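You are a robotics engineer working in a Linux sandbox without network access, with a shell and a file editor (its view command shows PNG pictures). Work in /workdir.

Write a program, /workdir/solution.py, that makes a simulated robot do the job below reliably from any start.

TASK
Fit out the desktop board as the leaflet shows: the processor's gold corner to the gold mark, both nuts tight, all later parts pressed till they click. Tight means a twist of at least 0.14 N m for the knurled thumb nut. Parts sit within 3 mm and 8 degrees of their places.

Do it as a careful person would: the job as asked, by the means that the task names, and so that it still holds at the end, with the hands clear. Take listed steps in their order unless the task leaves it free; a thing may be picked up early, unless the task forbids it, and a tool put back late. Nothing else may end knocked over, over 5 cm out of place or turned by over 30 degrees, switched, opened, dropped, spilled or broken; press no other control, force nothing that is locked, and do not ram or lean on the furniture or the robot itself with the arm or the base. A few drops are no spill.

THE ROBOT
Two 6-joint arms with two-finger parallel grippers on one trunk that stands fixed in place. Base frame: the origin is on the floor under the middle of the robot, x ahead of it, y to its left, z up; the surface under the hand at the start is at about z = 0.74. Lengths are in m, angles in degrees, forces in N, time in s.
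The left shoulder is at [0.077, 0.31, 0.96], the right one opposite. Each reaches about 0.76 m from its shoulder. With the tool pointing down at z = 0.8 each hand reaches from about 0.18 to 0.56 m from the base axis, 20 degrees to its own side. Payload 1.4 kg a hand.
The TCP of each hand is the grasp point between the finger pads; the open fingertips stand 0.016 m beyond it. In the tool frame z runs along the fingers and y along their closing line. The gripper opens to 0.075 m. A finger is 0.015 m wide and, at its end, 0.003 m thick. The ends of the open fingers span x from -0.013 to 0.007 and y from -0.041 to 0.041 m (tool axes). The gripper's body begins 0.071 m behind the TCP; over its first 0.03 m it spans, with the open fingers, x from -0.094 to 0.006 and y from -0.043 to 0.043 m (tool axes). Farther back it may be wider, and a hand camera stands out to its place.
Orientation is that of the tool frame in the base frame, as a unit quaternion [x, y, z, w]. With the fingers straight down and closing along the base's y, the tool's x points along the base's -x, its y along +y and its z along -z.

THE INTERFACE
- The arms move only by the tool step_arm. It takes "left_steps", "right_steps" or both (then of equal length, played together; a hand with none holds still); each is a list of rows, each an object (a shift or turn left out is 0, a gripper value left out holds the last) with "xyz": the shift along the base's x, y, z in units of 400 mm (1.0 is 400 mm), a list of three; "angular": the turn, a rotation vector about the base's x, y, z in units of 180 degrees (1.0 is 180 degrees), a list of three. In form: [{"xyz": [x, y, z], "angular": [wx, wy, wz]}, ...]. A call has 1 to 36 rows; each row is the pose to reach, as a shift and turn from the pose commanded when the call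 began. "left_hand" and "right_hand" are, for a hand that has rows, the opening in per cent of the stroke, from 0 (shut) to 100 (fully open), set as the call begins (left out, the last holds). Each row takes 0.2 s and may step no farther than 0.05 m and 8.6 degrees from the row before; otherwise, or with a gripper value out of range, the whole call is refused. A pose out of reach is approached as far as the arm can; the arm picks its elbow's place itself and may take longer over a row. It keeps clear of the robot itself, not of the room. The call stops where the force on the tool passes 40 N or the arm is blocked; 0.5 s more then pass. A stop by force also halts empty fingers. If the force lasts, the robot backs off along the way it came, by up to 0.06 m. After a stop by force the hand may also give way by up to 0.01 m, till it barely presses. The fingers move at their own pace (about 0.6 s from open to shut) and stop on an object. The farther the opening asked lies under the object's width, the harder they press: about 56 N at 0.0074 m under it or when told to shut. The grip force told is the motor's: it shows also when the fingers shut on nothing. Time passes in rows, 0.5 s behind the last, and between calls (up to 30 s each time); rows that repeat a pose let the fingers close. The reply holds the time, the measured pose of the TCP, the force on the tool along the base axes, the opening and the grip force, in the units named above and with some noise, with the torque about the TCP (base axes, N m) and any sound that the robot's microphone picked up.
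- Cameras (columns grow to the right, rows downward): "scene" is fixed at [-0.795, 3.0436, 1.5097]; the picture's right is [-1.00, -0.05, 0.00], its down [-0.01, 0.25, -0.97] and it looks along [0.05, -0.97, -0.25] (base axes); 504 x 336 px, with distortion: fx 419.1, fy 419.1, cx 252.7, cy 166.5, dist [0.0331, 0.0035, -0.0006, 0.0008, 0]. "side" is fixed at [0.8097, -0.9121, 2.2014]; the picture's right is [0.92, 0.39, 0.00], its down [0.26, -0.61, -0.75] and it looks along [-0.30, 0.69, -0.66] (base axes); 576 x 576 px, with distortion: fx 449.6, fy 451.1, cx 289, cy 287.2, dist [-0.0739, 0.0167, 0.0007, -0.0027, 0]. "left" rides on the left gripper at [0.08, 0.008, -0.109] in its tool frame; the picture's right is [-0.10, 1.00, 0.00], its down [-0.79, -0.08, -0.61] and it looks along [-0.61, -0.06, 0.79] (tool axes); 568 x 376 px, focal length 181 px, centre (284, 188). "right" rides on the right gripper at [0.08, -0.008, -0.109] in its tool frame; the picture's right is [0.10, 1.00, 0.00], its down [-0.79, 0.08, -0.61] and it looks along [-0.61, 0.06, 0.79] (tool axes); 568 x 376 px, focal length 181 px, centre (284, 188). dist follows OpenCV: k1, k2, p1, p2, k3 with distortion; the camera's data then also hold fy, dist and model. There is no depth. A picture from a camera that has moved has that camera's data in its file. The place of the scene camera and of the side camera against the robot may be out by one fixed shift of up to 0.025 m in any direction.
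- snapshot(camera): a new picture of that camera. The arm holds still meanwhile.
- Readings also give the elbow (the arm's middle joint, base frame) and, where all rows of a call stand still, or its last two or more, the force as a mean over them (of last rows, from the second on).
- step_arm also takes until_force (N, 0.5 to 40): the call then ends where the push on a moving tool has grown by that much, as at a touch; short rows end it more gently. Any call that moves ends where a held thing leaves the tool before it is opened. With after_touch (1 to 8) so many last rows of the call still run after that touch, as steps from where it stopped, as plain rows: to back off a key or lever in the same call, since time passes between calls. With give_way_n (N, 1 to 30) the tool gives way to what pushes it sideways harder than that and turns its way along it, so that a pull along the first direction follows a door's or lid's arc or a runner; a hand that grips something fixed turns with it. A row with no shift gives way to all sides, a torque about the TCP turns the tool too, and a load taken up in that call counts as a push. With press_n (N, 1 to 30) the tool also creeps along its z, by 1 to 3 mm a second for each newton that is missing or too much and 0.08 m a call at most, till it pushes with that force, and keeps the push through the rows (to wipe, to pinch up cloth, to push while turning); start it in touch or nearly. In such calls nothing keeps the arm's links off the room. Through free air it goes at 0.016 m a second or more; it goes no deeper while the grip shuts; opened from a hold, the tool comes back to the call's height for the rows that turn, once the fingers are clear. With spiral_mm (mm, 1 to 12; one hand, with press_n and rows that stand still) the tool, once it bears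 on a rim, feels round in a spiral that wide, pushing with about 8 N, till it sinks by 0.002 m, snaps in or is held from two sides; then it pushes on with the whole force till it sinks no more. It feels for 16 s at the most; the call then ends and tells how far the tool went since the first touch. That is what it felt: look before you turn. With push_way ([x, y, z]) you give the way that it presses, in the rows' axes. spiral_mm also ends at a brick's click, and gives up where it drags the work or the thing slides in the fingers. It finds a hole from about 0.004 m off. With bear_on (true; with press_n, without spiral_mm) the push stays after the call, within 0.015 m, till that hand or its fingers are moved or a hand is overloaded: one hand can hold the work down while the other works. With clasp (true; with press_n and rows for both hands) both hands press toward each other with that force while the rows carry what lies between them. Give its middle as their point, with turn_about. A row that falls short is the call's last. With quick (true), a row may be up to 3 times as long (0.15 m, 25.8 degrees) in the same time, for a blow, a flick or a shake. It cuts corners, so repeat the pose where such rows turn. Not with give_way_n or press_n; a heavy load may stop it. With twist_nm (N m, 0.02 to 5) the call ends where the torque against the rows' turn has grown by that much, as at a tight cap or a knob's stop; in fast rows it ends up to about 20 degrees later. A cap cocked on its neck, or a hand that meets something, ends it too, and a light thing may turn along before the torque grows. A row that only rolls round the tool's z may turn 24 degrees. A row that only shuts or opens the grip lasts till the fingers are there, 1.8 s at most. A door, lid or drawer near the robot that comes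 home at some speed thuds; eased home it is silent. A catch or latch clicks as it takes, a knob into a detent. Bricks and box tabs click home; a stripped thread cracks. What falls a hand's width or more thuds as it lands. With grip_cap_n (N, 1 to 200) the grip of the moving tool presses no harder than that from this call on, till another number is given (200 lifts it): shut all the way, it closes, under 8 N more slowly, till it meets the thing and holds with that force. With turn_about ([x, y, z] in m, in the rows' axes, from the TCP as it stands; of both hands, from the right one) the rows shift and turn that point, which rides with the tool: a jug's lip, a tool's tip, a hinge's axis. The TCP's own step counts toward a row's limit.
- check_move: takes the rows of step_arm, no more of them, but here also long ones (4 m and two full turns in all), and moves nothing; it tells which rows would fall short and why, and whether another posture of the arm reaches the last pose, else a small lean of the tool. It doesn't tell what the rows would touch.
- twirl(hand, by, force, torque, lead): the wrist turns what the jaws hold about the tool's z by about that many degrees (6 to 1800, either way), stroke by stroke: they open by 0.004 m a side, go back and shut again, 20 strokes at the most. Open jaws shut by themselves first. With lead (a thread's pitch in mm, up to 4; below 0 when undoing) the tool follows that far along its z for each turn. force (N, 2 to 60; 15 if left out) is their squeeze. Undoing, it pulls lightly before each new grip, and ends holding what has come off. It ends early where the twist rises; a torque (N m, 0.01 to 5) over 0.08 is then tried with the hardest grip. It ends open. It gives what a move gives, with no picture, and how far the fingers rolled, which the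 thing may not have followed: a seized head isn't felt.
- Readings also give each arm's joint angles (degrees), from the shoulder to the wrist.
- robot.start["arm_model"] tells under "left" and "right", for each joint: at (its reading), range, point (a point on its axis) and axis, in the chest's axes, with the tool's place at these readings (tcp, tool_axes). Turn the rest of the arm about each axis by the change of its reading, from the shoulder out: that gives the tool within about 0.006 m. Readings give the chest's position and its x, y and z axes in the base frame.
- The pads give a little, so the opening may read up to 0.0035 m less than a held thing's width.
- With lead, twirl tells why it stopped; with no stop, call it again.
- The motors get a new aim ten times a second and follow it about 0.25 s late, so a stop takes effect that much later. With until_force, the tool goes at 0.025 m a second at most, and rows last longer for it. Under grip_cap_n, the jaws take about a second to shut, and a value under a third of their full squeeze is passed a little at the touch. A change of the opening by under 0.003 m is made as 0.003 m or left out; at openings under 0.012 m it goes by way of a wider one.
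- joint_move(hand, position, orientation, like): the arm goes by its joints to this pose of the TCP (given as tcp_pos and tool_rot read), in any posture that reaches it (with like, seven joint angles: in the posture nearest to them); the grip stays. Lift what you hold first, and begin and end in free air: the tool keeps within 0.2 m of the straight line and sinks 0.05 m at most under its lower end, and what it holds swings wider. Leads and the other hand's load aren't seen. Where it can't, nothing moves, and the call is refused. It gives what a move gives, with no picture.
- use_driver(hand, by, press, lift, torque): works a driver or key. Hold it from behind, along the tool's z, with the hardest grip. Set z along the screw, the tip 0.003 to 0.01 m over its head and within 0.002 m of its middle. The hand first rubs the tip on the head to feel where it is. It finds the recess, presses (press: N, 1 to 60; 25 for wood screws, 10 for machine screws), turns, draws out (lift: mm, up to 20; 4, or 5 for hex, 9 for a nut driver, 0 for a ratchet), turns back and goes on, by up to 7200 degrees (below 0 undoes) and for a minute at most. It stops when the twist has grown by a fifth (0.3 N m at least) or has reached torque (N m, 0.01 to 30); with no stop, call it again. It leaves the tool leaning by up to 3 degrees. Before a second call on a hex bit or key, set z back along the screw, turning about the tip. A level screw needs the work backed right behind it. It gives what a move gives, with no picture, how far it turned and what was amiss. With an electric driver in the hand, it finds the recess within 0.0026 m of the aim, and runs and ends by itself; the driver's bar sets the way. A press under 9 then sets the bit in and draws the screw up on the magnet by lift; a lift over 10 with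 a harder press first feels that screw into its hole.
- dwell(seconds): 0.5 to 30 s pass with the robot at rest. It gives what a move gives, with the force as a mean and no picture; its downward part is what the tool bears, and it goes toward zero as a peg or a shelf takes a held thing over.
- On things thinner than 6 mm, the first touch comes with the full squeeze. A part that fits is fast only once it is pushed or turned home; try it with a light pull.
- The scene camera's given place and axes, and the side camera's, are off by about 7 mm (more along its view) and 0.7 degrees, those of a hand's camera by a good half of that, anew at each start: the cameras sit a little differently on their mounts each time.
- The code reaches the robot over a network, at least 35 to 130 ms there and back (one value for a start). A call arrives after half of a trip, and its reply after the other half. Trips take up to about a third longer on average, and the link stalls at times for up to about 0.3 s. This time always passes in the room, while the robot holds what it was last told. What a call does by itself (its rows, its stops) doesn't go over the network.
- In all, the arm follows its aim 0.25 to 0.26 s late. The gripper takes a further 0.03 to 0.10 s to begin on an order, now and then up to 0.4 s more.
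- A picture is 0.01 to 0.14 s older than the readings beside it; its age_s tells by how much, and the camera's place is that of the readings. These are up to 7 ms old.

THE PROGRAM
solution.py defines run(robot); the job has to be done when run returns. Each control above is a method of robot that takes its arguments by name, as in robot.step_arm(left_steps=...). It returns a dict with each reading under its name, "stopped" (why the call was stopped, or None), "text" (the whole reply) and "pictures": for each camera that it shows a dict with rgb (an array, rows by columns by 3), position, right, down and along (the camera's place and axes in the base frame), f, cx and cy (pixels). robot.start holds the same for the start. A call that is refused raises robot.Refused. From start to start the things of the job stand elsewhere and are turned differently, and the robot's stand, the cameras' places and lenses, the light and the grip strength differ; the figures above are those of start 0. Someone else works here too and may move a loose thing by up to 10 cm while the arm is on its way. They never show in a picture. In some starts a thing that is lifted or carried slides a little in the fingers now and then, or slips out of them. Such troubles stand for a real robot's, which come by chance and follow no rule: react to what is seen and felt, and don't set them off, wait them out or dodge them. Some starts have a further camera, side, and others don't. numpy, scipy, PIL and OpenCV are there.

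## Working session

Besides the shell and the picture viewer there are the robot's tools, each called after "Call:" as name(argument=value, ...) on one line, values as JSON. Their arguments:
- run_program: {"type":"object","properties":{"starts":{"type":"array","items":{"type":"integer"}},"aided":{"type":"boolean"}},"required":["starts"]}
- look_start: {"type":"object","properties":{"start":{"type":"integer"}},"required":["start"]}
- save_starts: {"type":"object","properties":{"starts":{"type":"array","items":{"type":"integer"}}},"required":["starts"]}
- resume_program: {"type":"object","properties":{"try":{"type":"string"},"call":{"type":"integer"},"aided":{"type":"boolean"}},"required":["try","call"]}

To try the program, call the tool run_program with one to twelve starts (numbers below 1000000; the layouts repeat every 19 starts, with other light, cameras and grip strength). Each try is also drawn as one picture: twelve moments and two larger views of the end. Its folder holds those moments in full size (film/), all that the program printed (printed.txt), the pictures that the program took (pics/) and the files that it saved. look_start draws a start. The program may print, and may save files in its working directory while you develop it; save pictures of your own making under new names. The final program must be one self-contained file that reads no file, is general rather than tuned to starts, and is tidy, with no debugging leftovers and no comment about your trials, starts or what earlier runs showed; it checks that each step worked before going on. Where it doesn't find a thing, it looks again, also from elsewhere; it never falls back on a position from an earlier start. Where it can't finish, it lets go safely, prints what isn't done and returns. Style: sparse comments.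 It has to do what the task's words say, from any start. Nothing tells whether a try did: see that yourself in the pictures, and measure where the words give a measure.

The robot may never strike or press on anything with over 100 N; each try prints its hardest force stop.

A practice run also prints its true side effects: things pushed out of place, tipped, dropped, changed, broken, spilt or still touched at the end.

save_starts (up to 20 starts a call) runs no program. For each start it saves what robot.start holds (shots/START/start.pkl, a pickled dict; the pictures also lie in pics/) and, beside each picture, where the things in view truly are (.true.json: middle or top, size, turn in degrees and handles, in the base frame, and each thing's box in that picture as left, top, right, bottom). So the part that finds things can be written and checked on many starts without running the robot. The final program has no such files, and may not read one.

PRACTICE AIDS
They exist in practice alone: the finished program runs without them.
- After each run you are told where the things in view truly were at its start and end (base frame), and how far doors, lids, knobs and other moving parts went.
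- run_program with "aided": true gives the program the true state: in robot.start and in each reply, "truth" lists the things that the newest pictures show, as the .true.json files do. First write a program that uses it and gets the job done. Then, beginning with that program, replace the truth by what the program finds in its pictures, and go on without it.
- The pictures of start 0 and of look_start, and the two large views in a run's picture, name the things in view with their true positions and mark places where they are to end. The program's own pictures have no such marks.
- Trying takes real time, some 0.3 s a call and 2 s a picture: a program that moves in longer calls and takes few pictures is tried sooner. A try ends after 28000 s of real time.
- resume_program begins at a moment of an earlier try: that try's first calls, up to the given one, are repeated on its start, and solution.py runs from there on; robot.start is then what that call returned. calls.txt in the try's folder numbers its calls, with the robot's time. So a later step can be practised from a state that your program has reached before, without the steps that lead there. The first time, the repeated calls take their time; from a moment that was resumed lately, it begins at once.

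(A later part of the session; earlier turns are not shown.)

```bash
cd /workdir && cat src/l_plan.py src/m_hand.py src/f_arm.py
```

```text
# ---------------------------------------------------------------- planning

PICKING, HANDING, LETTING_GO = 0.008, 0.012, 0.005
STAND_OFF, HAND_OVER = 0.05, 2.5


def meeting_poses(side):
    """Poses of the giving hand in the air between the two arms."""
    draw = np.random.default_rng(0).uniform
    q = draw((-58, 0, -45, -70, -70, -110), (-20, 60, 50, 75, 70, 110), (120000, 6)) * DEG * (SIDE[side], 1, 1, 1, 1, 1)
    T = fk(side, q)
    return T[(abs(T[:, :3, 3] - (0.39, 0, 0.93)) < (0.08, 0.1, 0.08)).all(1) & (T[:, 2, 2] < 0.35)][:5000]


MEETINGS = {side: meeting_poses(side) for side in SIDE}


def in_view(kind, load, eyes, hands, terrain=None):
    """For each camera's place, the share of a part that it sees past some hands, given as pose and opening."""
    marks, normals = apply(load, kind.skin.points[::7]), kind.skin.normals[::7] @ load[:3, :3].T
    back = eyes[:, None] - marks
    ray = marks[:, None] + back[:, :, None] * np.geomspace(0.02, 0.8, 14)[:, None]
    free = np.all([np.minimum(*hand_distance(apply(inv(tool), ray), opening)).min(2) > 0 for tool, opening in hands], 0)
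    if terrain is not None:
        free &= (ray[..., 2] > terrain.height(ray)).all(2)
    facing = np.maximum((back * normals).sum(2) / norm(back) / norm(normals), 0)
    return (facing * free).mean(1) / np.maximum(facing.mean(1), np.sqrt(0.25 * facing.mean(1)))


def rate_stations(cal, side, grasps, poses, terrain, slack, loose=None):
    """For each grasp the cost of holding the part at the best of some poses, and which pose that is."""
    cost = np.full((len(poses), len(grasps)), np.inf)
    upward = poses[:, 2, :3] @ grasps.G[:, 1:3, :3].transpose(1, 2, 0)
    at, held = np.nonzero((upward[1] < 0.05) & (abs(upward[0]) < 0.55))
    tools = poses[at] @ inv(grasps.G[held])
    room = cal.reach(side, tools)[1]
    ok = np.flatnonzero(room > 0.5 * DEG)
    fingers = opened(FINGER_BALLS, grasps.width[held[ok]] + slack)
    free = terrain.clearance(shifted(tools[ok], 0.0007 * Z), fingers[:, :40]) >= 0
    ok, fingers = ok[free], fingers[free]
    near = terrain.clearance(shifted(tools[ok], 0.003 * Z), fingers)
    far = np.minimum(terrain.clearance(tools[ok], BODY_BALLS),
                     terrain.clearance(tools[ok], opened(SLIDER_BALLS, grasps.width[held[ok]] + slack)))
    total = 2 * lack(room[ok], 9 * DEG) + 2 * lack(near, 0.0065) + 2 * lack(far, 0.016) + 0.6 * (1 + tools[ok, 2, 2])
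    if loose is not None:
        total += 8 * lack(np.minimum(loose.clearance(tools[ok], fingers), loose.clearance(tools[ok], BODY_BALLS) - 0.006), 0.013)
    cost[at[ok], held[ok]] = np.where((near > 0) & (far > 0.003), total, np.inf)
    return cost.min(0), cost.argmin(0)


def hands_apart(first, second):
    """The least distance between two hands that hold one part, with a discount on that of their bodies."""
    gaps = []
    for one, other in ((first, second), (second, first)):
        M = np.float32(one.G @ inv(other.G))
        balls = [opened(FINGER_BALLS[:12], other.width), opened(FINGER_BALLS[::3], other.width + HANDING),
                 opened(FINGER_BALLS[1::3], other.width + HANDING), opened(SLIDER_BALLS[::3], other.width + HANDING)]
        width = np.float32(one.width)[:, None]
        fingers, body = hand_distance(apply(M, np.float32(np.concatenate(balls, 1)[..., :3])), width, HANDING)
        bodies = np.minimum(*hand_distance(apply(M, np.float32(BODY_BALLS[::2, :3])), width, HANDING)) - BODY_BALLS[::2, 3]
        gaps += [fingers.min(1), body.min(1) / 2.5, bodies.min(1) / 2.5]
    return np.min(gaps, 0)


def rate_pairs(first, second):
    facing = (first.G[:, 2, :3] * second.G[:, 2, :3]).sum(1)
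    cost, ok = np.full(len(facing), np.inf), np.flatnonzero(facing < 0.55)
    if len(ok):
        gap = hands_apart(first[ok], second[ok])
        cost[ok] = np.where(gap > 0.0022, HAND_OVER + 6 * lack(gap, 0.007) + 2 * np.maximum(facing[ok], 0), np.inf)
    return cost


def varied(cost, most):
    """Some of the cheaper choices, not all alike."""
    noisy = cost - 0.7 * np.random.default_rng(0).gumbel(size=len(cost))
    chosen = np.union1d(np.argsort(noisy)[:most], np.argsort(cost)[:most // 10])
    return chosen[np.isfinite(cost[chosen])]


class Step:
    """A grasp of one arm and what comes next: the seat, or the meeting at which the other arm takes over."""

    def __init__(self, side, grasp, cost, meeting=None, taker=None):
        self.side, self.grasp, self.cost, self.meeting, self.taker = side, grasp, cost, meeting, taker


class Planner:
    """Finds the grasps by which a part gets to its seat: one, or two or three with hand-overs in the air."""

    def __init__(self, cal, kind, grasps, seats, terrain):
        self.cal, self.kind, self.grasps, self.seats, self.terrain = cal, kind, grasps, seats, terrain
        self.ends = {side: self.rate_seating(side, grasps)[0] + grasps.cost for side in SIDE}
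        self.relays = {}

    def rate_seating(self, side, grasps):
        return rate_stations(self.cal, side, grasps, self.seats, self.terrain, LETTING_GO)

    def takers(self, side, relayed):
        """Grasps with the cost of all that follows them: the seating, or else one more hand-over."""
        if not relayed:
            chosen = varied(self.ends[side], 250)
            return self.grasps[chosen], self.ends[side][chosen]
        if side not in self.relays:
            middle, last = varied(self.grasps.cost, 300), varied(self.ends[OTHER[side]], 70)
            i, j = np.indices((len(middle), len(last))).reshape(2, -1)
            cost = rate_pairs(self.grasps[middle[i]], self.grasps[last[j]]) + self.ends[OTHER[side]][last[j]]
            cost = cost.reshape(len(middle), -1).min(1, initial=np.inf) + self.grasps.cost[middle] + 1
            self.relays[side] = self.grasps[middle], cost
        return self.relays[side]

    def meeting(self, side, given, taken):
        """The cost of the best pose in the air for a hand-over, and the giver's pose there."""
        givers, across = MEETINGS[side], given.G[0] @ inv(taken.G[0])
        ready = across @ pose(p=-STAND_OFF * Z)
        eye = (ready @ self.cal.mount(OTHER[side]))[None, :3, 3]
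        seen = in_view(self.kind, given.G[0], eye, [(np.eye(4), given.width[0]), (ready, taken.width[0] + HANDING)])[0]
        if seen < 0.25:
            return np.inf, None
        takers = givers @ across
        qa, qb = self.cal.reach(side, givers), self.cal.reach(OTHER[side], takers)
        backed = self.cal.reach(OTHER[side], takers @ pose(p=-STAND_OFF * Z))[1]
        room = np.min([qa[1], qb[1], backed, 72 * DEG - abs(qb[0][:, 0])], 0)
        cost = 2 * lack(room, 35 * DEG) + 0.3 * (2 + givers[:, 2, 2] + takers[:, 2, 2]) + abs(givers[:, 2, 3] - 0.87) * 4
        cost += 5 * lack(seen, 0.8) + 3 * lack(np.minimum(givers[:, 0, 3], takers[:, 0, 3]) - 0.28, 0.1)
        ok = np.argsort(np.where(room > 7 * DEG, cost, np.inf))[:min(120, (room > 7 * DEG).sum())]
        links = link_balls(side, qa[0][ok]), link_balls(OTHER[side], qb[0][ok])
        gaps = [norm(links[0][:, :, None] - links[1][:, None]).min((1, 2)) - 2 * LINK_RADIUS]
        for tools, balls in ((givers[ok], links[1]), (takers[ok], links[0])):
            gaps += [np.minimum(*hand_distance(apply(inv(tools), balls), 0.075)).min(1) - LINK_RADIUS,
                     self.terrain.clearance(shifted(tools, -0.01 * Z), hand_balls(0.075))]
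        ok = ok[np.min(gaps, 0) > 0.02]
        return (cost[ok[0]], givers[ok[0]]) if len(ok) else (np.inf, None)

    def best(self, starts):
        """The best first step. starts: for each arm the grasps it can begin with, their costs, and those of seating."""
        best = Step(None, None, np.inf)
        for side, (grasps, cost, seating) in starts.items():
            k = np.argmin(cost + seating)
            if cost[k] + seating[k] < best.cost:
                best = Step(side, grasps[[k]], cost[k] + seating[k])
        for relayed in (False, True):
            for side, (grasps, cost, _) in starts.items():
                if cost.min() + (HAND_OVER + 1.5) * (1 + relayed) < best.cost:
                    chosen = varied(cost, 250)
                    best = self.handing(side, grasps[chosen], cost[chosen], *self.takers(OTHER[side], relayed), best)
        return best

    def handing(self, side, givers, before, takers, after, best):
        total = (before[:, None] + after).ravel()
        order = np.argsort(total)[:np.isfinite(total).sum()]
        for first in range(0, len(order), 2500):
            batch = order[first:first + 2500]
            if total[batch[0]] + HAND_OVER + 1 > best.cost:
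                break
            i, j = np.divmod(batch, len(after))
            cost = total[batch] + rate_pairs(givers[i], takers[j])
            for k in varied(cost, 10):
                if cost[k] + 0.6 < best.cost:
                    extra, meeting = self.meeting(side, givers[i[[k]]], takers[j[[k]]])
                    if cost[k] + extra < best.cost:
                        best = Step(side, givers[i[[k]]], cost[k] + extra, meeting, takers[j[[k]]])
        return best


# ---------------------------------------------------------------- moving a hand

SHUT = 0.00005


class Stuck(Exception):
    """A step can't be finished."""


class Slipped(Exception):
    """A part has left the fingers."""

    def __init__(self, hand):
        super().__init__()
        self.hand = hand


class Hand(Arm):
    """An arm with its gripper, camera and load, in true terms."""

    RUN = DEG * np.array([1.2, 2.5, 2.2, 2.2, 2, 2])
    SIGNS = np.array(list(itertools.product((1, -1), repeat=6)))
    ROOM = 0.018

    def __init__(self, robot, side, cal):
        super().__init__(robot, side)
        self.cal, self.part, self.grasp = cal, None, None
        self.droop, self.runs, self.cast = np.zeros(6), 0, np.ones(3)
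        self.parking = ik(side, pose(pointing(35 * SIDE[side] * DEG), (0.27, 0.45 * SIDE[side], 0.98)))[0]

    @property
    def tool(self):
        return self.cal.tool(self.side, self.q, self.lag)

    def tools(self, path):
        """Roughly the tool's poses along a path of readings."""
        error = self.cal.error(self.side, path[len(path) // 2])
        return shifted(fk(self.side, path + error), self.cal.base(self.side))

    @property
    def load(self):
        """The pose of the held part."""
        return self.tool @ self.grasp.G[0]

    def balls(self, opening=None):
        balls = hand_balls(self.opening if opening is None else opening)
        if self.part is None:
            return balls
        return np.vstack([balls, np.pad(apply(self.grasp.G[0], self.part.kind.hull), ((0, 0), (0, 1)))])

    def room(self, path, terrain, opening=None, berth=0):
        """The distance from things and, less a berth, from the other arm, along a path of readings."""
        tools, balls, other = self.tools(path), self.balls(opening), self.other
        links = np.pad(link_balls(self.side, path), ((0, 0), (0, 0), (0, 1)), constant_values=LINK_RADIUS)
        own = np.concatenate([np.dstack([apply(tools, balls[::3, :3]), np.tile(balls[::3, 3], (len(path), 1))]), links], 1)
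        gaps = np.minimum(np.minimum(*hand_distance(apply(inv(other.tool), own[..., :3]), other.opening)),
                          norm(own[..., None, :3] - link_balls(other.side, other.q)).min(-1) - LINK_RADIUS)
        if other.part is not None:
            gaps = np.minimum(gaps, norm(own[..., None, :3] - apply(other.tool, other.balls()[-60::3, :3])).min(-1))
        mast = norm(own[..., :2]) - own[..., 3] - 0.09
        return np.min([terrain.headroom(tools, balls), (gaps - own[..., 3]).min(1) - berth, mast.min(1)], 0)

    def play(self, path, opening=None, **options):
        reply = super().play(path, opening, **options)
        if self.part is not None and opening is None and (self.opening < SHUT or 'left the' in (reply['stopped'] or '')):
            raise Slipped(self)
        return reply

    def follow(self, aims, **options):
        path = [self.aim]
        for aim in np.clip(aims, LOW - 1.5 * DEG, HIGH + 1.5 * DEG):
            path += self.ramp(path[-1], aim)
        return self.play(path[1:], **options)

    def drive(self, aims, **options):
        """Goes through some aims. The other hand makes way if it is idle and the robot finds it too near."""
        reply, other = self.follow(aims, **options), self.other
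        if 'other arm' in reply['text'] and self.part is not None and other.part is None:
            away = (shoulder(other.side) - other.tool[:3, 3]) * (1, 1, 0)
            other.follow(other.ahead(other.line(other.tool, shifted(other.tool, 0.03 * away / norm(away) + 0.02 * Z), 0.012)))
            reply = self.follow(aims[-1:], **options)
        return reply

    def ahead(self, path):
        """The aims that lead the joints along a path against their friction."""
        sag, band = friction(self.side, path[0])
        pull, aims = np.clip((self.aim - self.q - self.droop - sag) / band, -1, 1), []
        for before, q in zip(path, path[1:]):
            pull = np.where(abs(q - before) < 0.02 * DEG, pull, np.sign(q - before))
            aims.append(self.aim_for(q, pull))
        return aims

    def aim_for(self, q, pull=0):
        sag, band = friction(self.side, q)
        return q + self.droop + sag + pull * band

    def line(self, start, end, step):
        """Readings along the straight way between two poses."""
        change = difference(end, start)
        shares = np.linspace(0, 1, 2 + int(max(norm(change[:3]) / step, norm(change[3:]) / (5 * DEG))))
        poses = np.array([moved(start, change * share) for share in shares])
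        path = self.cal.reach(self.side, poses)[0]
        fixes = [self.cal.readings(self.side, poses[k]) - path[k] for k in (0, -1)]
        return path + fixes[0] + np.outer(shares, fixes[1] - fixes[0])

    def glide(self, T, step=0.008, **options):
        path = self.line(self.tool, T, step)
        path[0] = self.q
        return self.drive(self.ahead(path), **options)

    def way_up(self, q, terrain, opening):
        """Readings from q upward to where the hand is well clear of everything."""
        start = self.tools(q[None])[0]
        for lean in (0, 0.5, 1.5):
            inward = (shoulder(self.side) - start[:3, 3]) * (1, 1, 0)
            path, reach = self.cal.reach(self.side, shifted(start, np.outer(np.arange(12) * 0.015, Z + lean * inward)))
            path += q - path[0]
            clear = terrain.headroom(self.tools(path), self.balls(opening)) > self.ROOM + 0.002
            if clear.any() and (reach[1:clear.argmax() + 1] > 0).all():
                return path[:clear.argmax() + 1]
        return path[:3]

    def route(self, start, goal, terrain, opening):
        """Readings from start to goal that keep clear, by way of others if need be."""
        def free(a, b):
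            path = np.linspace(a, b, 3 + int(abs(b - a) @ (0.55, 0.55, 0.4, 0.25, 0.25, 0.15) / 0.02))
            return self.room(path, terrain, opening).min() > needed

        needed = min(self.ROOM, self.room(np.array([start, goal]), terrain, opening).min() - 0.002)
        if free(start, goal):
            return [start, goal]
        chance = np.random.default_rng(0)
        rise = DEG * np.array([0, -22, 8, 0, 0, 0])
        for size in np.linspace(0.2, 3, 70):
            shake = chance.normal(size=(2, 6)) * DEG * (8, 5, 8, 10, 10, 15) * size
            ends = [start + (goal - start) * share for share in np.sort(chance.uniform(-0.1, 1.1, 2))]
            vias = np.clip(ends + rise * min(size, 1.3) + shake, np.maximum(LOW, -115 * DEG) + 8 * DEG, HIGH - 8 * DEG)
            if self.room(vias, terrain, opening).min() > needed and free(start, vias[0]) and free(vias[1], goal) and free(*vias):
                return [start, *vias, goal]
        raise Stuck('the %s arm finds no free way' % self.side)

    def travel(self, goal, terrain, opening=None):
        """Goes to a pose, or to joint readings, over everything on the way."""
        goal = goal if goal.ndim == 1 else self.cal.readings(self.side, goal)
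        widest, self.droop, self.runs = max(self.opening, opening or 0), np.zeros(6), 0
        up, down = self.way_up(self.q, terrain, self.opening), self.way_up(goal, terrain, widest)[::-1]
        across = self.route(up[-1], down[0], terrain, widest)
        aims = self.ahead([*up, *across[1:], *down[1:]])
        if opening is not None and len(up) > 1:
            self.drive(aims[:len(up) - 1], rest=0)
            aims = aims[len(up) - 1:]
        if self.drive(aims, opening=opening, rest=5)['stopped']:
            raise Stuck('the %s arm met something on its way' % self.side)
        if self.adrift:
            self.stay()

    def park(self, terrain):
        if abs(self.q - self.parking).max() > 8 * DEG:
            self.travel(self.parking, terrain)

    def run_in(self, T, terrain, way=-Z, length=0.0):
        """Comes to a pose along a way. Each joint takes a run at it, since short moves stick."""
        path = self.line(shifted(T, -way * length), T, 0.004)
        moving = abs(path[-1] - path[0]) > 1 * DEG
        path[:, ~moving] = path[-1, ~moving]
        trend = self.cal.readings(self.side, T) - self.cal.readings(self.side, shifted(T, -way * max(length, 0.01)))
        signs = self.SIGNS[((self.SIGNS * trend > 0) | ~(moving | (np.arange(6) == 1) & (way[2] < -0.9))).all(1)]
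        runs = signs * np.maximum(self.RUN - abs(path[-1] - path[0]), 0.3 * self.RUN)
        tools = self.tools((path[0] - runs[:, None] * np.array([0.3, 0.6, 1])[:, None]).reshape(-1, 6))
        room = terrain.clearance(tools, self.balls()).reshape(len(runs), 3)
        back = tools[2::3, :3, 3] - T[:3, 3]
        cost = norm(np.cross(back, way)) + 0.5 * back @ way - 4 * np.minimum(room - (0.002, 0.004, 0.006), 0).sum(1)
        best = np.argmin(cost + (path[0, 2] - runs[:, 2] < LOW[2]))
        path += self.cal.readings(self.side, T, signs[best]) - path[-1]
        start = path[0] - runs[best]
        path = [*np.linspace(start, path[0], 5)[1:], *path[1:][:100 * bool(length)]]
        self.drive(self.ahead([self.q, start - runs[best] * 0.2]) * 2 + [self.aim_for(q, signs[best]) for q in path], rest=3)
        note('run', self.side, path[-1], self.q, signs[best], self.aim, self.part and self.part.kind.name)
        self.runs, self.adrift = self.runs + 1, self.adrift or abs(self.droop).max() > 1.9 * DEG
        self.droop = np.clip(self.droop + np.clip(path[-1] - self.q, -1.5 * DEG, 1.5 * DEG) / min(self.runs + 1, 4), -2 * DEG, 2 * DEG)

    def bearing(self, force, point, q):
        """The aim with which the arm, at the readings q, bears on a point with a force."""
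        return self.aim_for(q) + jacobian(self.side, q, point)[:3].T @ force / STIFFNESS

    def push(self, force, point, q):
        """Presses down. What goes beyond the joints' lawful lag is left to the robot's own pressing."""
        lag = abs(self.bearing(-Z, point, q) - self.aim_for(q)).max()
        own = min(force, 10 * DEG / lag)
        self.drive(np.linspace(self.aim, self.bearing(-own * Z, point, q), 4)[1:])
        if own < force:
            self.play([self.aim] * 6, press_n=min(force + 3, 30), push_way=[0, 0, -1])

    def press(self, point, q, clicks):
        """Presses harder and harder till there has been a click."""
        for force in (16, 22, 28):
            if self.clicks == clicks:
                self.push(force, point, q)
                note('push', force, self.peak, self.clicks - clicks)

    def shove(self, force, point, q):
        """A short push, for a force that the joints aren't allowed to keep up."""
        self.push(20, point, q)
        self.drive([self.bearing(-force * Z, point, q)], rest=0)
        note('shove', force, self.peak)

    def relax(self, point):
        """Takes the force off but for a light touch."""
        self.drive(np.linspace(self.aim, self.bearing(-3 * Z, point, self.q), 4)[1:])

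    def sink(self, height, point):
        """Lowers a point with the shoulder alone, which leaves the other joints as they are."""
        shoulder_only = np.eye(6)[1]
        goal = self.q - shoulder_only * height / jacobian(self.side, self.q, point)[2, 1]
        self.drive([self.aim_for(q, shoulder_only) for q in np.linspace(self.q, goal, 4)[1:]])
        return goal

    def grip(self, opening, **options):
        self.play([self.aim], opening=opening, **options)

    def shut(self):
        """Closes the fingers. Tells whether they press on something."""
        for _ in range(3):
            self.grip(0)
            if self.reply[self.side + '_finger_force'] > 15:
                return self.opening > SHUT
        return False

    def look(self):
        view, other = self.picture(), self.other
        view.other = other.tool, other.opening, link_balls(other.side, other.q)
        self.frame(view)
        return view

    def frame(self, view):
        """Places a picture's camera by the present calibration, and masks what it shows of the arms."""
        view.doubt = self.cal.predict(view)
        if view.board is not None:
            view.camera = self.cal.board @ inv(view.board)
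            view.tool = view.camera @ inv(self.cal.mount(self.side))
        tool, opening, links = view.other
        view.hand = [(fingers(view.opening), view.tool), (fingers(opening), tool)]
        corners = 0.04 * np.array(list(itertools.product((-1, 1), repeat=3)))
        bodies = bodies_of([(palm(opening), tool), (CAMERA_CASE, tool)]) + [centre + corners for centre in links]
        bodies = [body for body in bodies if apply(inv(view.camera), body)[:, 2].min() > 0]
        view.blocked = outline_mask(view.camera, bodies + bodies_of([(palm(view.opening), view.tool)]), 3)
        balance(view, self.cast, self.cal.board)
        self.cast = view.gain

# ---------------------------------------------------------------- driving the arms

FRICTION = DEG * np.array([[0.38, 0.485, 0.28, 0.75, 0.64, 0.66], [0, 0.091, 0.131, 0.29, 0, 0]])
SAG = -DEG * np.array([0, 0.016, 0.041, 0.15, 1, 0])
STIFFNESS = np.array([66, 66, 66, 30, 9, 9.])


def friction(side, q):
    """The middle and the half width of the band of aims that leave the joints at rest."""
    load = weight_torque(side, q)
    return SAG * load, FRICTION[0] + FRICTION[1] * abs(load)


def read_pose(reply, side):
    return pose(Rotation.from_quat(reply[side + '_tool_rot']).as_matrix(), reply[side + '_tcp_pos'])


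def nominal_mount(side):
    s = SIDE[side]
    axes = [[-0.0976 * s, -0.78687, -0.60936], [0.99523, -0.0769 * s, -0.0601 * s], [0.00043 * s, -0.61231, 0.79062]]
    return pose(Rotation.from_matrix(axes).as_matrix(), (0.08, 0.008 * s, -0.109))


def read_angles(reply, side):
    """The joint readings, sharpened by the finer reading of the tool's position."""
    a, s = np.array(reply[side + '_joint angles']) * DEG, SIDE[side]
    q = np.array([-s * a[0], a[1], a[3] - np.pi / 2, a[4], s * (a[5] - np.pi / 2), -s * a[6]])
    J = jacobian(side, q)[:3]
    return q + J.T @ np.linalg.solve(J @ J.T + 0.01 * np.eye(3), reply[side + '_tcp_pos'] - told_pose(side, q)[:3, 3])


class Arm:
    """One arm in the terms of its own readings: what it was told, and where it has got to."""

    BACKLASH = 0.15 * DEG

    def __init__(self, robot, side):
        self.robot, self.side = robot, side
        self.q = self.aim = read_angles(robot.start, side)
        self.lag, self.clicks, self.other, self.adrift = np.zeros(6), 0, None, False
        self.read(robot.start)

    def take(self, reply, path=()):
        """Takes a reply. A click counts one up, and a pop, with which a part comes out again, one down."""
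        for sounds in re.findall('heard:(.*)', reply['text']):
            self.clicks += len(re.findall('click|snap', sounds)) - sounds.count('pop')
        self.read(reply, path)
        self.other.read(reply)

    def read(self, reply, path=()):
        """Takes the readings. Which way each gear last turned is reckoned from the aims on the way."""
        q, last = read_angles(reply, self.side), self.q
        sag, band = friction(self.side, q)
        for aim in list(path) + [None]:
            now = q if aim is None else np.clip(last, aim - sag - band, aim - sag + band)
            if aim is None and len(path):
                now = np.where(abs(now - last) < 0.7 * DEG, np.where((now - last) * self.lag < 0, last, now), now)
            self.lag, last = np.clip(self.lag + (now - last) / self.BACKLASH, -1, 1), now
        self.q, self.reply = q, reply
        self.opening, self.force = reply[self.side + '_grip_width'], np.array(reply[self.side + '_ft_force'])

    def ramp(self, start, goal, pace=1.0):
        """Joint angles from start to goal in steps that one row allows."""
        ends = fk(self.side, np.linspace(start, goal, 9))
        length = norm(np.diff(ends[:, :3, 3], axis=0)).max() / 0.042
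        angle = norm(rotvec(ends[1:, :3, :3] @ ends[:-1, :3, :3].transpose(0, 2, 1))).max() / (7.5 * DEG)
        rows = max(1, int(np.ceil(8 * max(length, angle, abs(goal - start).max() / (8 * 9 * DEG)) / pace)))
        return list(np.linspace(start, goal, rows + 1)[1:])

    def play(self, path, opening=None, rest=2, **options):
        """Follows aims, and rests at the last so that the slow wrist arrives."""
        path = list(path) + [path[-1]] * rest
        for first in range(0, len(path), 36):
            part = np.array(path[first:first + 36])
            base = told_pose(self.side, self.aim)
            steps = [difference(T, base) for T in told_pose(self.side, part)]
            call = {self.side + '_steps': [{'xyz': list(s[:3] / 0.4), 'angular': list(s[3:] / np.pi)} for s in steps]}
            if opening is not None:
                call[self.side + '_hand'] = float(np.clip(opening / 0.075 * 100, 0, 100))
            reply = self.robot.step_arm(**call, **options)
            self.take(reply, part)
            self.aim, self.peak = part[-1], self.force
            if 'out of reach' in reply['text']:
                reply['stopped'] = reply['stopped'] or 'out of reach'
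            if reply['stopped']:
                self.other.stay()
            if reply['stopped'] or 'press_n' in options:
                self.stay()
                break
        return reply

    def stay(self):
        """Makes the present pose the commanded one, which is unknown after a press or a stop of either arm."""
        position, orientation, like = [self.reply[self.side + key] for key in ('_tcp_pos', '_tool_rot', '_joint angles')]
        self.aim, self.adrift = self.q, False
        try:
            self.take(self.robot.joint_move(hand=self.side, position=position, orientation=orientation, like=like))
        except self.robot.Refused:
            note('REFUSED stay')
            self.adrift = True

    def picture(self):
        shot = self.robot.snapshot(camera=self.side)['pictures'][self.side]
        return View(self.side, shot['rgb'], self.q, self.lag, self.opening)
```

```bash
cd /workdir && cat src/n_look.py src/o_pick.py
```

```text
# ---------------------------------------------------------------- looking

def about(T, point, covariance):
    """The covariance of a pose from one about a point, both in the outer axes."""
    A = carry(T[:3, 3] - point)
    return A @ covariance @ A.T


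def lying_doubt(part, T, across, up, tilt, yaw):
    return about(T, apply(T, part.model.middle), spread(np.array([across, across, up]), np.array([tilt, tilt, yaw])))


class Lookout:
    """Both hands as carriers of cameras."""

    def __init__(self, robot):
        self.cal = Calibration({side: nominal_mount(side) for side in SIDE})
        self.hands = {side: Hand(robot, side, self.cal) for side in SIDE}
        for side, hand in self.hands.items():
            hand.other = self.hands[OTHER[side]]
        self.steps, self.scene, self.watching = leaflet(), None, False
        self.kinds = [kind for step in self.steps for kind in step]

    def go(self, hand, T, terrain, opening=None):
        self.watching = False
        hand.other.park(terrain)
        hand.travel(T, terrain, opening)

    def sight_fingers(self, view):
        """Tells the calibration where the camera sits, from the fingers in its picture."""
        camera, blocked = view.camera, view.blocked
        view.camera, view.blocked = self.cal.mount(view.side), blocked | (np.arange(HEIGHT) >= 232)[:, None]
        fit = Fit(fingers(view.opening), np.eye(4), spread(8, 0.8), [view],
                  rounds=(1, 1) if self.cal.fingers[view.side] else (3, 2, 1, 1))
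        if fit.share > 0.6:
            noise = np.linalg.inv(fit.information + np.linalg.inv(spread(30, 5))) + spread(0.2, 0.2)
            self.cal.add_fingers(view.side, inv(view.camera) @ fit.T, np.linalg.inv(noise))
            self.cal.solve()
        view.camera, view.blocked = camera, blocked

    def sight_board(self, hand):
        """Takes a picture for the calibration and for finding things."""
        view, cal = hand.look(), self.cal
        self.sight_fingers(view)
        hand.frame(view)
        if cal.sightings[hand.side]:
            fit = Fit(BOARD, cal.board, 4 * view.doubt, [view], view.hand, (2, 1, 1))
        else:
            fit = max((Fit(BOARD, cal.board, view.doubt, [view], view.hand, (3, 2, 2, 1, 1), T)
                       for T in search_board(view)[:2] + [cal.board]), key=lambda f: f.share)
        note('sight', hand.side, fit.share, fit.count)
        if fit.share > 0.55 and fit.count > 60:
            cal.add_board(view, fit)
            view.board = inv(view.camera) @ fit.T
            cal.solve(3)
        return view

    def board_in(self, hand, view):
        """The board's pose as this picture shows it."""
        scene = self.scene
        held = [(h.part.model, h.load) for h in self.hands.values() if h.part is not None]
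        fit = Fit(BOARD, scene.board, 4 * view.doubt + spread(0.5, 0.1), [view], view.hand + held + scene.things(), (2, 1, 1))
        note('board', fit.share, fit.count, difference(fit.T, scene.board))
        return fit

    def look(self, hand):
        """A picture taken in free air, which also serves the calibration."""
        view = hand.look()
        fit = self.board_in(hand, view)
        if fit.share > 0.6 and fit.count > 150:
            self.cal.add_board(view, fit)
            self.cal.solve(1)
            hand.frame(view)
        return view

    def viewpoints(self, hand, terrain, target, distance):
        """Free poses of the tool that show a place, each with its readings and the cost of its distance and posture."""
        radial, mount = np.arctan2(*(target - shoulder(hand.side))[1::-1]), self.cal.mount(hand.side)
        yaw, tilt, roll, right, down, far = np.random.default_rng(0).uniform(
            (-50 * DEG, -20 * DEG, -108 * DEG, -0.8, -0.75, 0), (50 * DEG, 70 * DEG, 108 * DEG, 0.8, -0.2, 1), (12000, 6)).T
        R, far = pointing(radial + yaw, tilt, roll), 1 + 1.3 * far ** 2
        sight = (R @ mount[:3, :3] @ np.c_[right, down, 1 + 0 * far][..., None])[..., 0]
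        sight /= norm(sight)[:, None]
        T = pose(R, target - sight * (distance * far)[:, None] - R @ mount[:3, 3])
        q, room = self.cal.reach(hand.side, T)
        cost = 2 * (far - 1) + 0.6 * right ** 2 + 2 * (down + 0.3) ** 2 + 0.1 * norm(q - hand.q) + 0.1 * abs(roll)
        ok = np.flatnonzero(room > 6 * DEG)
        ok = ok[terrain.headroom(T[ok], hand.balls(0.075)[::2]) > hand.ROOM + 0.001]
        return T[ok], q[ok], cost[ok], sight[ok]

    def viewpoint(self, hand, terrain, target, distance, unlike=(), along=Z):
        """The cost and the tool's pose for a steep, free view of a place, unlike some others and fairly along an axis."""
        T, _, cost, sight = self.viewpoints(hand, terrain, target, distance)
        ray = target - sight[:, None] * np.linspace(0.03, distance, 25)[:, None]
        cost = cost + 4 * (1 + sight[:, 2]) + 3 * (terrain.distance(ray).min(1) < 0.003) + 6 * lack(abs(sight @ along), 0.75)
        for view in unlike:
            cost += 3 * lack(norm(target - sight * distance - view.camera[:3, 3]), distance)
        return (cost.min(), T[cost.argmin()]) if len(cost) else (np.inf, None)

    def crossing_view(self, holder, tool, terrain, unlike=()):
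        """The other tool's pose for a view of the held part that adds the most to the holder's own, if there is one."""
        hand, kind, load = holder.other, holder.part.kind, tool @ holder.grasp.G[0]
        target, mount = apply(load, kind.model.middle * (1, 1, 0.7)), self.cal.mount(holder.other.side)
        T, q, cost, sight = self.viewpoints(hand, terrain, target, 0.13 + 0.5 * kind.radius)
        own = target - (tool @ self.cal.mount(holder.side))[:3, 3]
        cost = cost / 2 - np.log(1.01 - (sight @ own / norm(own)) ** 2) + 2 * lack(-sight[:, 2], 0.5)
        for other in unlike:
            cost += 4 * lack(norm((T @ mount)[:, :3, 3] - (other @ mount)[:3, 3]), 0.12)
        ok = np.argsort(cost)
        ok = ok[hand.room(q[ok], terrain, 0.075, 0.028) > hand.ROOM][:600] if len(ok) else ok
        seen = in_view(kind, load, (T[ok] @ mount)[:, :3, 3], [(tool, holder.opening)], terrain)
        return T[ok[np.argmin(cost[ok] - 2 * np.log(seen + 0.01))]] if len(ok) else None

    def table_places(self, side):
        return apply(self.cal.board, np.array([(0.12, 0.2, 0), (0.1, 0.37, 0), (-0.16, 0.33, 0), (-0.17, 0.1, 0)]) * (1, SIDE[side], 1))

    def survey(self):
        cal, views = self.cal, []
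        overhead = Terrain([], 0.83)
        self.hands['left'].drive([self.hands['left'].parking])
        for side in ('right', 'left'):
            hand, s = self.hands[side], SIDE[side]
            hand.travel(pose(pointing(-15 * s * DEG, 25 * DEG), (0.44, 0.09 * s - 0.05, 0.95)), overhead)
            views.append(self.sight_board(hand))
            for yaw, tilt, roll, (x, y, z) in ((45, 10, -50, (-0.07, 0.07, 0.9)), (10, 45, 20, (0.05, 0.09, 0.9)),
                                               (30, 15, 80, (-0.08, 0.1, 0.91))):
                T = pose(pointing(-s * yaw * DEG, tilt * DEG, -s * roll * DEG), cal.board[:3, 3] * (1, 1, 0) + (x, s * y, z))
                while cal.reach(side, T)[1] < 6 * DEG:
                    T = shifted(T, 0.03 * (shoulder(side) - T[:3, 3]) * (1, 1, 0))
                hand.travel(T, overhead)
                views.append(self.sight_board(hand))
            if len(cal.sightings[side]) < 2:
                raise Stuck('the board was not found')
            terrain = Terrain([(Model([box((170, 400), 640, (0, 300), WHITE)]), cal.board)], 0.825)
            for place in self.table_places(side):
                hand.travel(self.viewpoint(hand, terrain, place, 0.22)[1], terrain)
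                views.append(self.sight_board(hand))
            hand.park(terrain)
        for view in views:
            self.hands[view.side].frame(view)
        self.scene = Scene(cal.board, self.kinds, views)
        self.take_stock(views)

    def take_stock(self, views):
        """Finds all loose parts anew, with closer looks at what is in doubt or was out of sight."""
        scene, visited = self.scene, [np.zeros(3)]
        loose = [part for part in scene.parts if part.state == 'loose']
        for rounds in range(3):
            scene.find(loose, views)
            places = [part.middle for part in loose if part.T is not None and part.trust < 0.45]
            if any(part.trust < 0.3 for part in loose):
                places += scene.unexplained(views)
            before = len(views)
            note('stock', ' '.join('%s(%d,%d)%.2f' % (p.kind.name[:6], *p.middle[:2] * 1e3, p.trust) if p.T is not None else p.kind.name + '?' for p in loose))
            for place in sorted(places, key=lambda p: p[1])[:10 * (rounds < 2)]:
                if norm(np.array(visited) - place).min() > 0.045:
                    visited.append(place)
                    views = views + self.glance(place, 0.16)
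            if len(views) == before:
                break

    def glance(self, place, distance, *wishes):
        """A picture of a place from close by, with the free hand that sees it best, as a list of one or none."""
        terrain = self.scene.terrain()
        (_, T), hand = min(((self.viewpoint(hand, terrain, place, distance, *wishes), hand) for hand in self.hands.values()
                            if hand.part is None), key=lambda o: o[0][0] + norm(place - shoulder(o[1].side)))
        if T is None:
            return []
        self.go(hand, T, terrain, 0.075)
        return [self.look(hand)]

    def close_up(self, part, unlike):
        along = part.T[:3, 2] if part.kind.name == 'buzzer' else Z
        return self.glance(part.middle, 0.125 + 0.7 * part.kind.radius, unlike, along)

    def examine(self, part, views):
        """Sets the part's pose from close pictures. Tells whether it is there."""
        scene, kind, around = self.scene, part.kind, self.scene.around([part])
        others, guesses = lambda view: view.hand + around, [(part.T, 1)]
        doubts = {'home': ((3, 0.7, 0.5, 2), (7, 1, 2, 4)), 'astray': ((2, 2, 3, 3), (6, 4, 12, 12)),
                  'loose': ((3, 0.7, 1.5, 6), (5, 1, 4, 12))}[part.state]
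        if part.state == 'loose':
            found = scene.search(kind, views, part.middle, 0.006 + 0.15 * kind.radius, scene.hider([part]), 4)
            guesses = [(scene.settle(kind, T), share) for T, _, share in found if share > max(0.12, found[0][2] - 0.25)]
        fits = [(seek(kind, T, *[lying_doubt(part, T, *doubt) for doubt in doubts], views, others), share) for T, share in guesses]
        fits.sort(key=lambda f: -f[0].worth - 0.5 * f[1])
        note('examine', kind.name, [(f.look, f.share, share) for f, share in fits], fits and fits[0][0].T, view=views[-1], show=[(part.model, f.T) for f, _ in fits])
        if not fits or not fits[0][0].sure or fits[0][0].look + fits[0][1] / 2 < 0.65:
            return False
        part.T = dot_up(kind, fits[0][0].T, views, others)
        return True

    def locate(self, part):
        """Sets the part's pose from close by. Where it isn't found, the search goes wider and wider."""
        scene, views, wider = self.scene, [], 0
        for tries in range(12):
            if part.T is not None:
                close = self.close_up(part, ())
                scene.review(close, part)
                if close and self.examine(part, close):
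                    return
                again = self.close_up(part, close)
                if again and self.examine(part, again):
                    return
                views += close + again
                if part.state == 'home' and tries == 0:
                    pad = scene.pads[part.home[0]][1]
                    views += [view for x in (-0.08, 0.08) for view in self.glance(apply(pad, x * X), 0.24)]
                    scene.find_pad(part.home[0], views, scene.grounds(views))
                    note('pad', difference(scene.pads[part.home[0]][1], pad))
                else:
                    part.decoys += [part.middle] * (part.state == 'loose')
                    part.lose(part.middle if wider == 0 else part.last)
            elif wider == 0 and part.last is not None:
                wider, views = 1, views + self.glance(part.last, 0.26)
            elif wider == 1:
                wider = 2
                for shift in 0.08 * np.array([X, Y, -X, -Y]):
                    views += self.glance(part.last + shift, 0.2)
            else:
                if wider > 3:
                    part.decoys = []
                if wider > 5:
                    break
                self.take_stock([view for side in SIDE for place in self.table_places(side) for view in self.glance(place, 0.22)])
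                views, wider = [], wider + 2
            if part.T is None and views:
                scene.find([p for p in scene.parts if p.T is None], views)
                note('refind', part.T)
        raise Stuck('the %s was not found' % part.kind.name)

    def in_hand(self, hand, views, around):
        """Measures how the hand holds its part. The first view is its own."""
        kind, tool, n = hand.part.kind, views[0].tool, len(views)
        axes, T, others = np.kron(np.eye(2), tool[:3, :3]), tool @ hand.prior, lambda view: view.hand + around
        doubts = [about(T, apply(tool, ANCHOR), axes @ spread(np.array(shift), np.array(angle)) @ axes.T) for shift, angle in (
            ((1.2 * n, 0.4, n), (0.5 * n, 1.5, 0.5 * n)), ((4, 0.6, 4), (3, 7, 3)))]
        fit = seek(kind, T, *doubts, views, others)
        for view in views: note('in hand', '%.2f/%.2f/%.1f' % (fit.look, fit.share, fit.seen) + '!' * fit.surprise, difference(inv(tool) @ fit.T, hand.prior), view=view, show=[(hand.part.model, fit.T)])
        if fit.surprise and not fit.sure:
            hand.grasp.G[0] = hand.prior
            return fit
        righted = dot_up(kind, fit.T, views, others)
        hand.grasp.G[0] = inv(tool) @ righted
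        if fit.surprise or righted is not fit.T:
            hand.prior = hand.grasp.G[0].copy()
        return fit

    def watch(self, holder, tool, terrain, unlike=()):
        """Sets the free hand where its camera shows the held part from another side."""
        hand, T = holder.other, self.crossing_view(holder, tool, terrain, unlike)
        note('watch', T)
        self.watching = T is not None
        if self.watching:
            hand.travel(T, terrain, 0.075)

    def side_views(self, hand, board):
        """The watching hand's picture, if there is one, placed to agree with this pose of the board."""
        if not self.watching:
            return []
        view = hand.other.look()
        fit = self.board_in(hand.other, view)
        shift = board @ inv(fit.T)
        view.camera, view.hand[0] = shift @ view.camera, (view.hand[0][0], shift @ view.tool)
        return [view] * bool(fit.share > 0.5 and fit.count > 80)

    def sight_seat(self, hand, free=False):
        """Measures the held part and the board together. Tells the board's pose and the part's fit."""
        view, scene = self.look(hand) if free else hand.look(), self.scene
        fit = self.board_in(hand, view)
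        board = fit.T if fit.share > 0.5 else scene.board
        seated = [(p.model, board @ inv(scene.board) @ p.T) for p in scene.parts if p.state == 'seated']
        return board, self.in_hand(hand, [view] + self.side_views(hand, board), [(BOARD, board)] + seated)


# ---------------------------------------------------------------- taking hold

def squared(G, planned):
    """A measured grasp as the closing fingers leave it: centred between them and square to them."""
    miss = planned @ inv(G)
    slip, turned = ANCHOR - apply(miss, ANCHOR), -rotvec(miss[:3, :3])[1]
    return pose(ry(turned), ANCHOR + slip * (1, 0, 1)) @ shifted(planned, -ANCHOR)


class Beside:
    """The room beside a hand that holds a part in the air."""

    def __init__(self, terrain, hand):
        self.terrain, self.hand, self.from_tool, self.from_part = terrain, hand, inv(hand.tool), inv(hand.load)

    def clearance(self, poses, balls):
        points, model = apply(poses, balls[:, :3]), self.hand.part.model
        beyond = abs(apply(self.from_part, points) - model.middle) - (model.high - model.low) / 2
        gaps = np.min([*hand_distance(apply(self.from_tool, points), self.hand.opening), norm(np.maximum(beyond, 0))], 0)
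        return np.minimum((gaps - balls[:, 3]).min(1), self.terrain.clearance(poses, balls))

    def way_out(self, T, opening):
        """How far open fingers have to draw back to be clear."""
        depths = np.arange(0.008, 0.06, 0.002)
        swept = np.vstack([opened(FINGER_BALLS, opening * share) for share in (0, 0.5, 1)])
        clear = self.clearance(T @ pose(p=-np.outer(depths, Z)), swept) > 0.005
        return depths[clear.argmax() if clear.any() else -1]


class Handler(Lookout):
    """Picks parts up, passes them from hand to hand and lays them down."""

    library = {}

    def grasps(self, kind):
        if kind not in self.library:
            self.library = {kind: grasps_of(kind)}
        return self.library[kind]

    def planner(self, part):
        kind, scene = part.kind, self.scene
        return Planner(self.cal, kind, self.grasps(kind), scene.board @ part.seat @ kind.twins, scene.terrain([part]))

    def widest(self, T, grasp, terrain, least):
        """The widest opening for a grasp that leaves the fingers room."""
        slacks = np.linspace(min(least, grasp.play[0]), grasp.play[0], 6)
        room = terrain.clearance(shifted(T, 0.004 * Z), opened(FINGER_BALLS, grasp.width[0] + slacks))
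        return min(grasp.width[0] + slacks[np.argmax(np.minimum(np.minimum(room, 0.006), slacks / 2) + 0.01 * slacks)], 0.075)

    def approach(self, hand, part, grasp, room, way, depth, doubts, around, safe=lambda fit: fit.sure):
        """Brings the open fingers round a part from depth away. Tells whether they got there."""
        prior, short = part.T, 0
        weights = np.array([1, min(0.005 / max(hand.opening - grasp.width[0], 0.001), 1), 1])
        for tries in range(6):
            view = self.look(hand)
            fit = seek(part.kind, prior, *doubts, [view], lambda v: v.hand + around)
            note('again', '%.2f/%.2f/%.1f' % (fit.look, fit.share, fit.seen) + '!' * fit.surprise, difference(fit.T, prior), view=view, show=[(part.model, fit.T)])
            part.T = fit.T if fit.sure or not fit.surprise else part.T
            if part.kind.apart(part.T, prior)[0] > 0.012 or not safe(fit):
                return False
            T = part.T @ inv(grasp.G[0])
            hand.run_in(T, room, way, depth)
            miss = apply(inv(T) @ hand.tool, ANCHOR) - ANCHOR
            note('arrive', miss)
            if norm(miss * weights) < 0.0015 + 0.0003 * tries:
                return True
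            short += (T[:3, :3] @ miss) @ way < -0.003
            hand.glide(shifted(T, -way * (depth + 0.008)), 0.012)
            if short > 2:
                break
        return False

    def close(self, hand, part, grasp, T, over=0.0008):
        """Shuts the fingers on the part at the pose T. Tells whether they hold it at its width."""
        held = hand.shut()
        note('shut', hand.opening, grasp.width, hand.reply[hand.side + '_finger_force'])
        if not held or not -0.003 - over < hand.opening - grasp.width[0] < over:
            return False
        hand.part, part.state = part, 'held'
        hand.prior = squared(inv(hand.tool) @ T, grasp.G[0])
        hand.grasp = Grasps(hand.prior[None].copy(), grasp.width, grasp.cost, grasp.play)
        return True

    def lift(self, hand, part, entry, grasp, around, over=0.0008):
        """Comes down on a part as entry says, and lifts it in a grasp. Tells the hand if it then holds the part."""
        kind, terrain, T = part.kind, self.scene.terrain(), part.T @ inv(entry.G[0])
        opening, depth = self.widest(T, entry, around, PICKING), np.arange(0.008, 0.07, 0.004)
        depth = depth[np.argmax(terrain.clearance(shifted(T, np.outer(depth, Z)), hand_balls(opening + 0.004)) - 0.007 > -depth / 15)]
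        depth = max(depth, apply(part.T, kind.hull)[:, 2].max() - apply(T, FINGER_BALLS[:, :3])[:, 2].min() + 0.003)
        note('pick', kind.name, hand.side, T, entry.width[0], opening, depth)
        self.go(hand, shifted(T, (depth + 0.012) * Z), terrain, opening)
        doubts = [lying_doubt(part, part.T, *doubt) for doubt in ((2, 0.8, 0.7, 1.5), (6, 1, 2, 8))]
        if not self.approach(hand, part, entry, terrain, -Z, depth, doubts, self.scene.around([part])):
            return None
        held = self.close(hand, part, grasp, part.T @ inv(entry.G[0]) @ grasp.G[0], over)
        if not held:
            hand.grip(opening)
        hand.glide(shifted(hand.tool, (depth + 0.012) * Z))
        return hand if held else None

    def pick(self, part, planner):
        """Takes the part from where it lies. Tells the hand that holds it, if one does."""
        grasps, kind, loose = planner.grasps, part.kind, self.scene.loose(part)
        poses = part.T @ kind.twins[:1 if kind.turns else None]
        standing = kind.name == 'video card' and part.state == 'home'
        ways = [grasps] + [grasps.leaning(angle * DEG) for angle in (12, 20, 28) if standing]
        rate = lambda side, choice: rate_stations(self.cal, side, choice, poses, planner.terrain, PICKING, loose)
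        pinches = np.where((grasps.width < 0.0015) & (part.T[2, 2] < 0.9), np.inf, 0)
        rated = {side: np.array([rate(side, way)[0] + way.cost + pinches for way in ways]) for side in SIDE}
        step = planner.best({side: (grasps, rated[side].min(0), planner.ends[side] - grasps.cost) for side in SIDE})
        note('plan', step.cost, step.taker is not None)
        if step.side is None:
            return self.move_aside(part, planner.terrain)
        k = np.argmin(abs(grasps.G - step.grasp.G).sum((1, 2)))
        way = ways[rated[step.side][:, k].argmin()]
        part.T = poses[rate(step.side, way[[k]])[1][0]]
        hand = self.lift(self.hands[step.side], part, way[[k]], step.grasp, planner.terrain, 0.0008 if way is grasps else 0.006)
        if hand is None:
            grasps.shun(step.grasp.G[0])
        return hand

    def move_aside(self, part, terrain):
        """Takes a part that lies awkwardly in whatever way it can be had, and lays it down within easy reach."""
        found, middle, corners = [], part.middle, np.vstack([apply(part.T, solid.corners) for solid in part.kind.body])
        yaw, tilt, roll, rise = [g.ravel() for g in np.meshgrid(
            np.arange(-30, 31, 5) * DEG, np.arange(0, 59, 2) * DEG, np.arange(-90, 91, 15) * DEG, np.arange(0, 9, 1.5) * MM)]
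        for hand in self.hands.values():
            R = pointing(np.arctan2(*(middle - shoulder(hand.side))[1::-1]) + yaw, tilt, roll)
            width = np.ptp(R[:, :, 1] @ corners.T, axis=1)
            G = inv(pose(R, middle + np.outer(rise - 0.001, Z) - R @ ANCHOR)) @ part.T
            holds = Grasps(G, width, 300 * rise + 60 * width + 6 * abs(R[:, 2, 1]), np.minimum(0.075 - width, 0.016))[width < WIDEST]
            cost = rate_stations(self.cal, hand.side, holds, part.T[None], terrain, PICKING)[0] + holds.cost if len(holds) else []
            found += [(cost[k], hand, holds[[k]]) for k in varied(np.array(cost), 10)[:1]]
        if not found:
            raise Stuck('the %s lies out of reach' % part.kind.name)
        _, hand, hold = min(found, key=lambda f: f[0])
        if self.lift(hand, part, hold, hold, terrain, 0.012):
            self.lay_down(hand)

    def hand_over(self, giver, step, terrain):
        """Passes the part to the other hand. Tells whether that has taken it."""
        taker, part, scene = giver.other, giver.part, self.scene
        self.go(giver, step.meeting, terrain)
        own = self.in_hand(giver, [giver.look()], scene.around())
        part.T, width, unknown = giver.load, step.taker.width[0], own.covariance * 2
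        T, expected = part.T @ inv(step.taker.G[0]), part.T
        opening, room = width + min(HANDING, step.taker.play[0]), Beside(terrain, giver)
        depth = room.way_out(T, opening)
        note('hand over', giver.side, giver.tool, T, width, depth, hands_apart(giver.grasp, step.taker))
        doubt = unknown + about(part.T, part.middle, spread(1.8, 1.2))

        def safe(fit):
            slip = unknown @ np.linalg.solve(doubt, difference(part.T, expected))
            giver.grasp.G[0] = giver.prior = inv(giver.tool) @ moved(expected, slip)
            return (fit.sure or own.sure) and hands_apart(giver.grasp, step.taker)[0] > 0.0008

        if hands_apart(giver.grasp, step.taker)[0] < 0.0008:
            return False
        taker.travel(T @ pose(p=-max(STAND_OFF, depth + 0.015) * Z), terrain, opening)
        taken = (self.approach(taker, part, step.taker, room, T[:3, 2], depth, (doubt, 6 * doubt), scene.around(), safe)
                 and self.close(taker, part, step.taker, part.T, 0.0015))
        keeper, leaver = (taker, giver) if taken else (giver, taker)
        leaver.part = None
        leaver.grip(giver.grasp.width[0] + min(HANDING, giver.grasp.play[0]) if taken else opening)
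        depth = Beside(terrain, keeper).way_out(leaver.tool, leaver.opening)
        leaver.glide(leaver.tool @ pose(p=-max(STAND_OFF, depth + 0.015) * Z))
        leaver.park(terrain)
        return taken

    def release(self, hand, T, terrain, state):
        part, hand.part, hand.droop = hand.part, None, np.zeros(6)
        hand.grip(self.widest(hand.tool, hand.grasp, terrain, LETTING_GO))
        part.T, part.state = T, state
        depth = apply(T, part.kind.hull)[:, 2].max() - apply(hand.tool, FINGER_BALLS[:, :3])[:, 2].min()
        hand.glide(shifted(hand.tool, (depth + 0.02) * Z))

    def lay_down(self, hand):
        """Puts the held part on a free place of the mat or the rack: on a rest if it can, else as low as the fingers allow."""
        scene, kind, terrain = self.scene, hand.part.kind, self.scene.terrain()
        spots = apply(scene.board, np.array(list(itertools.product(*[np.arange(*b, 0.025) for b in scene.mat.T], [0]))))
        spots[:, 2] = terrain.height(spots)
        spots = spots[(terrain.height(spots, -3) < np.minimum(spots[:, 2], TABLE_Z + 0.006) + 0.001) & (spots[:, 0] > 0.33)]
        spots = spots[np.argsort(norm(spots - shoulder(hand.side) * (1, 0.7, 1) - 0.38 * X))[:60]]
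        yaws = np.arange(12)[:, None] * 30 * DEG
        usual, others = [np.vstack([kind.lying(rest, yaws, spots).reshape(-1, 4, 4) for rest in rests]) for rests in (kind.rests, RESTS)]
        upright = np.vstack([pose(pointing(yaw, 15 * DEG), spots) for yaw in yaws[:, 0]]) @ hand.grasp.G[0]
        outline = np.vstack([kind.hull, apply(inv(hand.grasp.G[0]), opened(FINGER_BALLS, hand.opening)[:, :3])])
        upright[:, 2, 3] = np.tile(spots[:, 2], 12) - (outline @ upright[0, 2, :3]).min()
        for poses in (usual, others, upright):
            outline = apply(poses, kind.hull[::3])
            poses = poses[terrain.height(outline, 4).max(1) < outline[..., 2].min(1) + 0.002]
            if len(poses):
                cost, at = rate_stations(self.cal, hand.side, hand.grasp, shifted(poses, 0.002 * Z), terrain, LETTING_GO)
                if np.isfinite(cost[0]):
                    T = poses[at[0]]
                    self.go(hand, shifted(T, 0.006 * Z) @ inv(hand.grasp.G[0]), terrain)
                    hand.sink(hand.load[2, 3] - T[2, 3], T[:3, 3])
                    note('lay down', T, hand.load)
                    return self.release(hand, T, terrain, 'loose')
        raise Stuck('there is no place to lay the %s down' % kind.name)
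```

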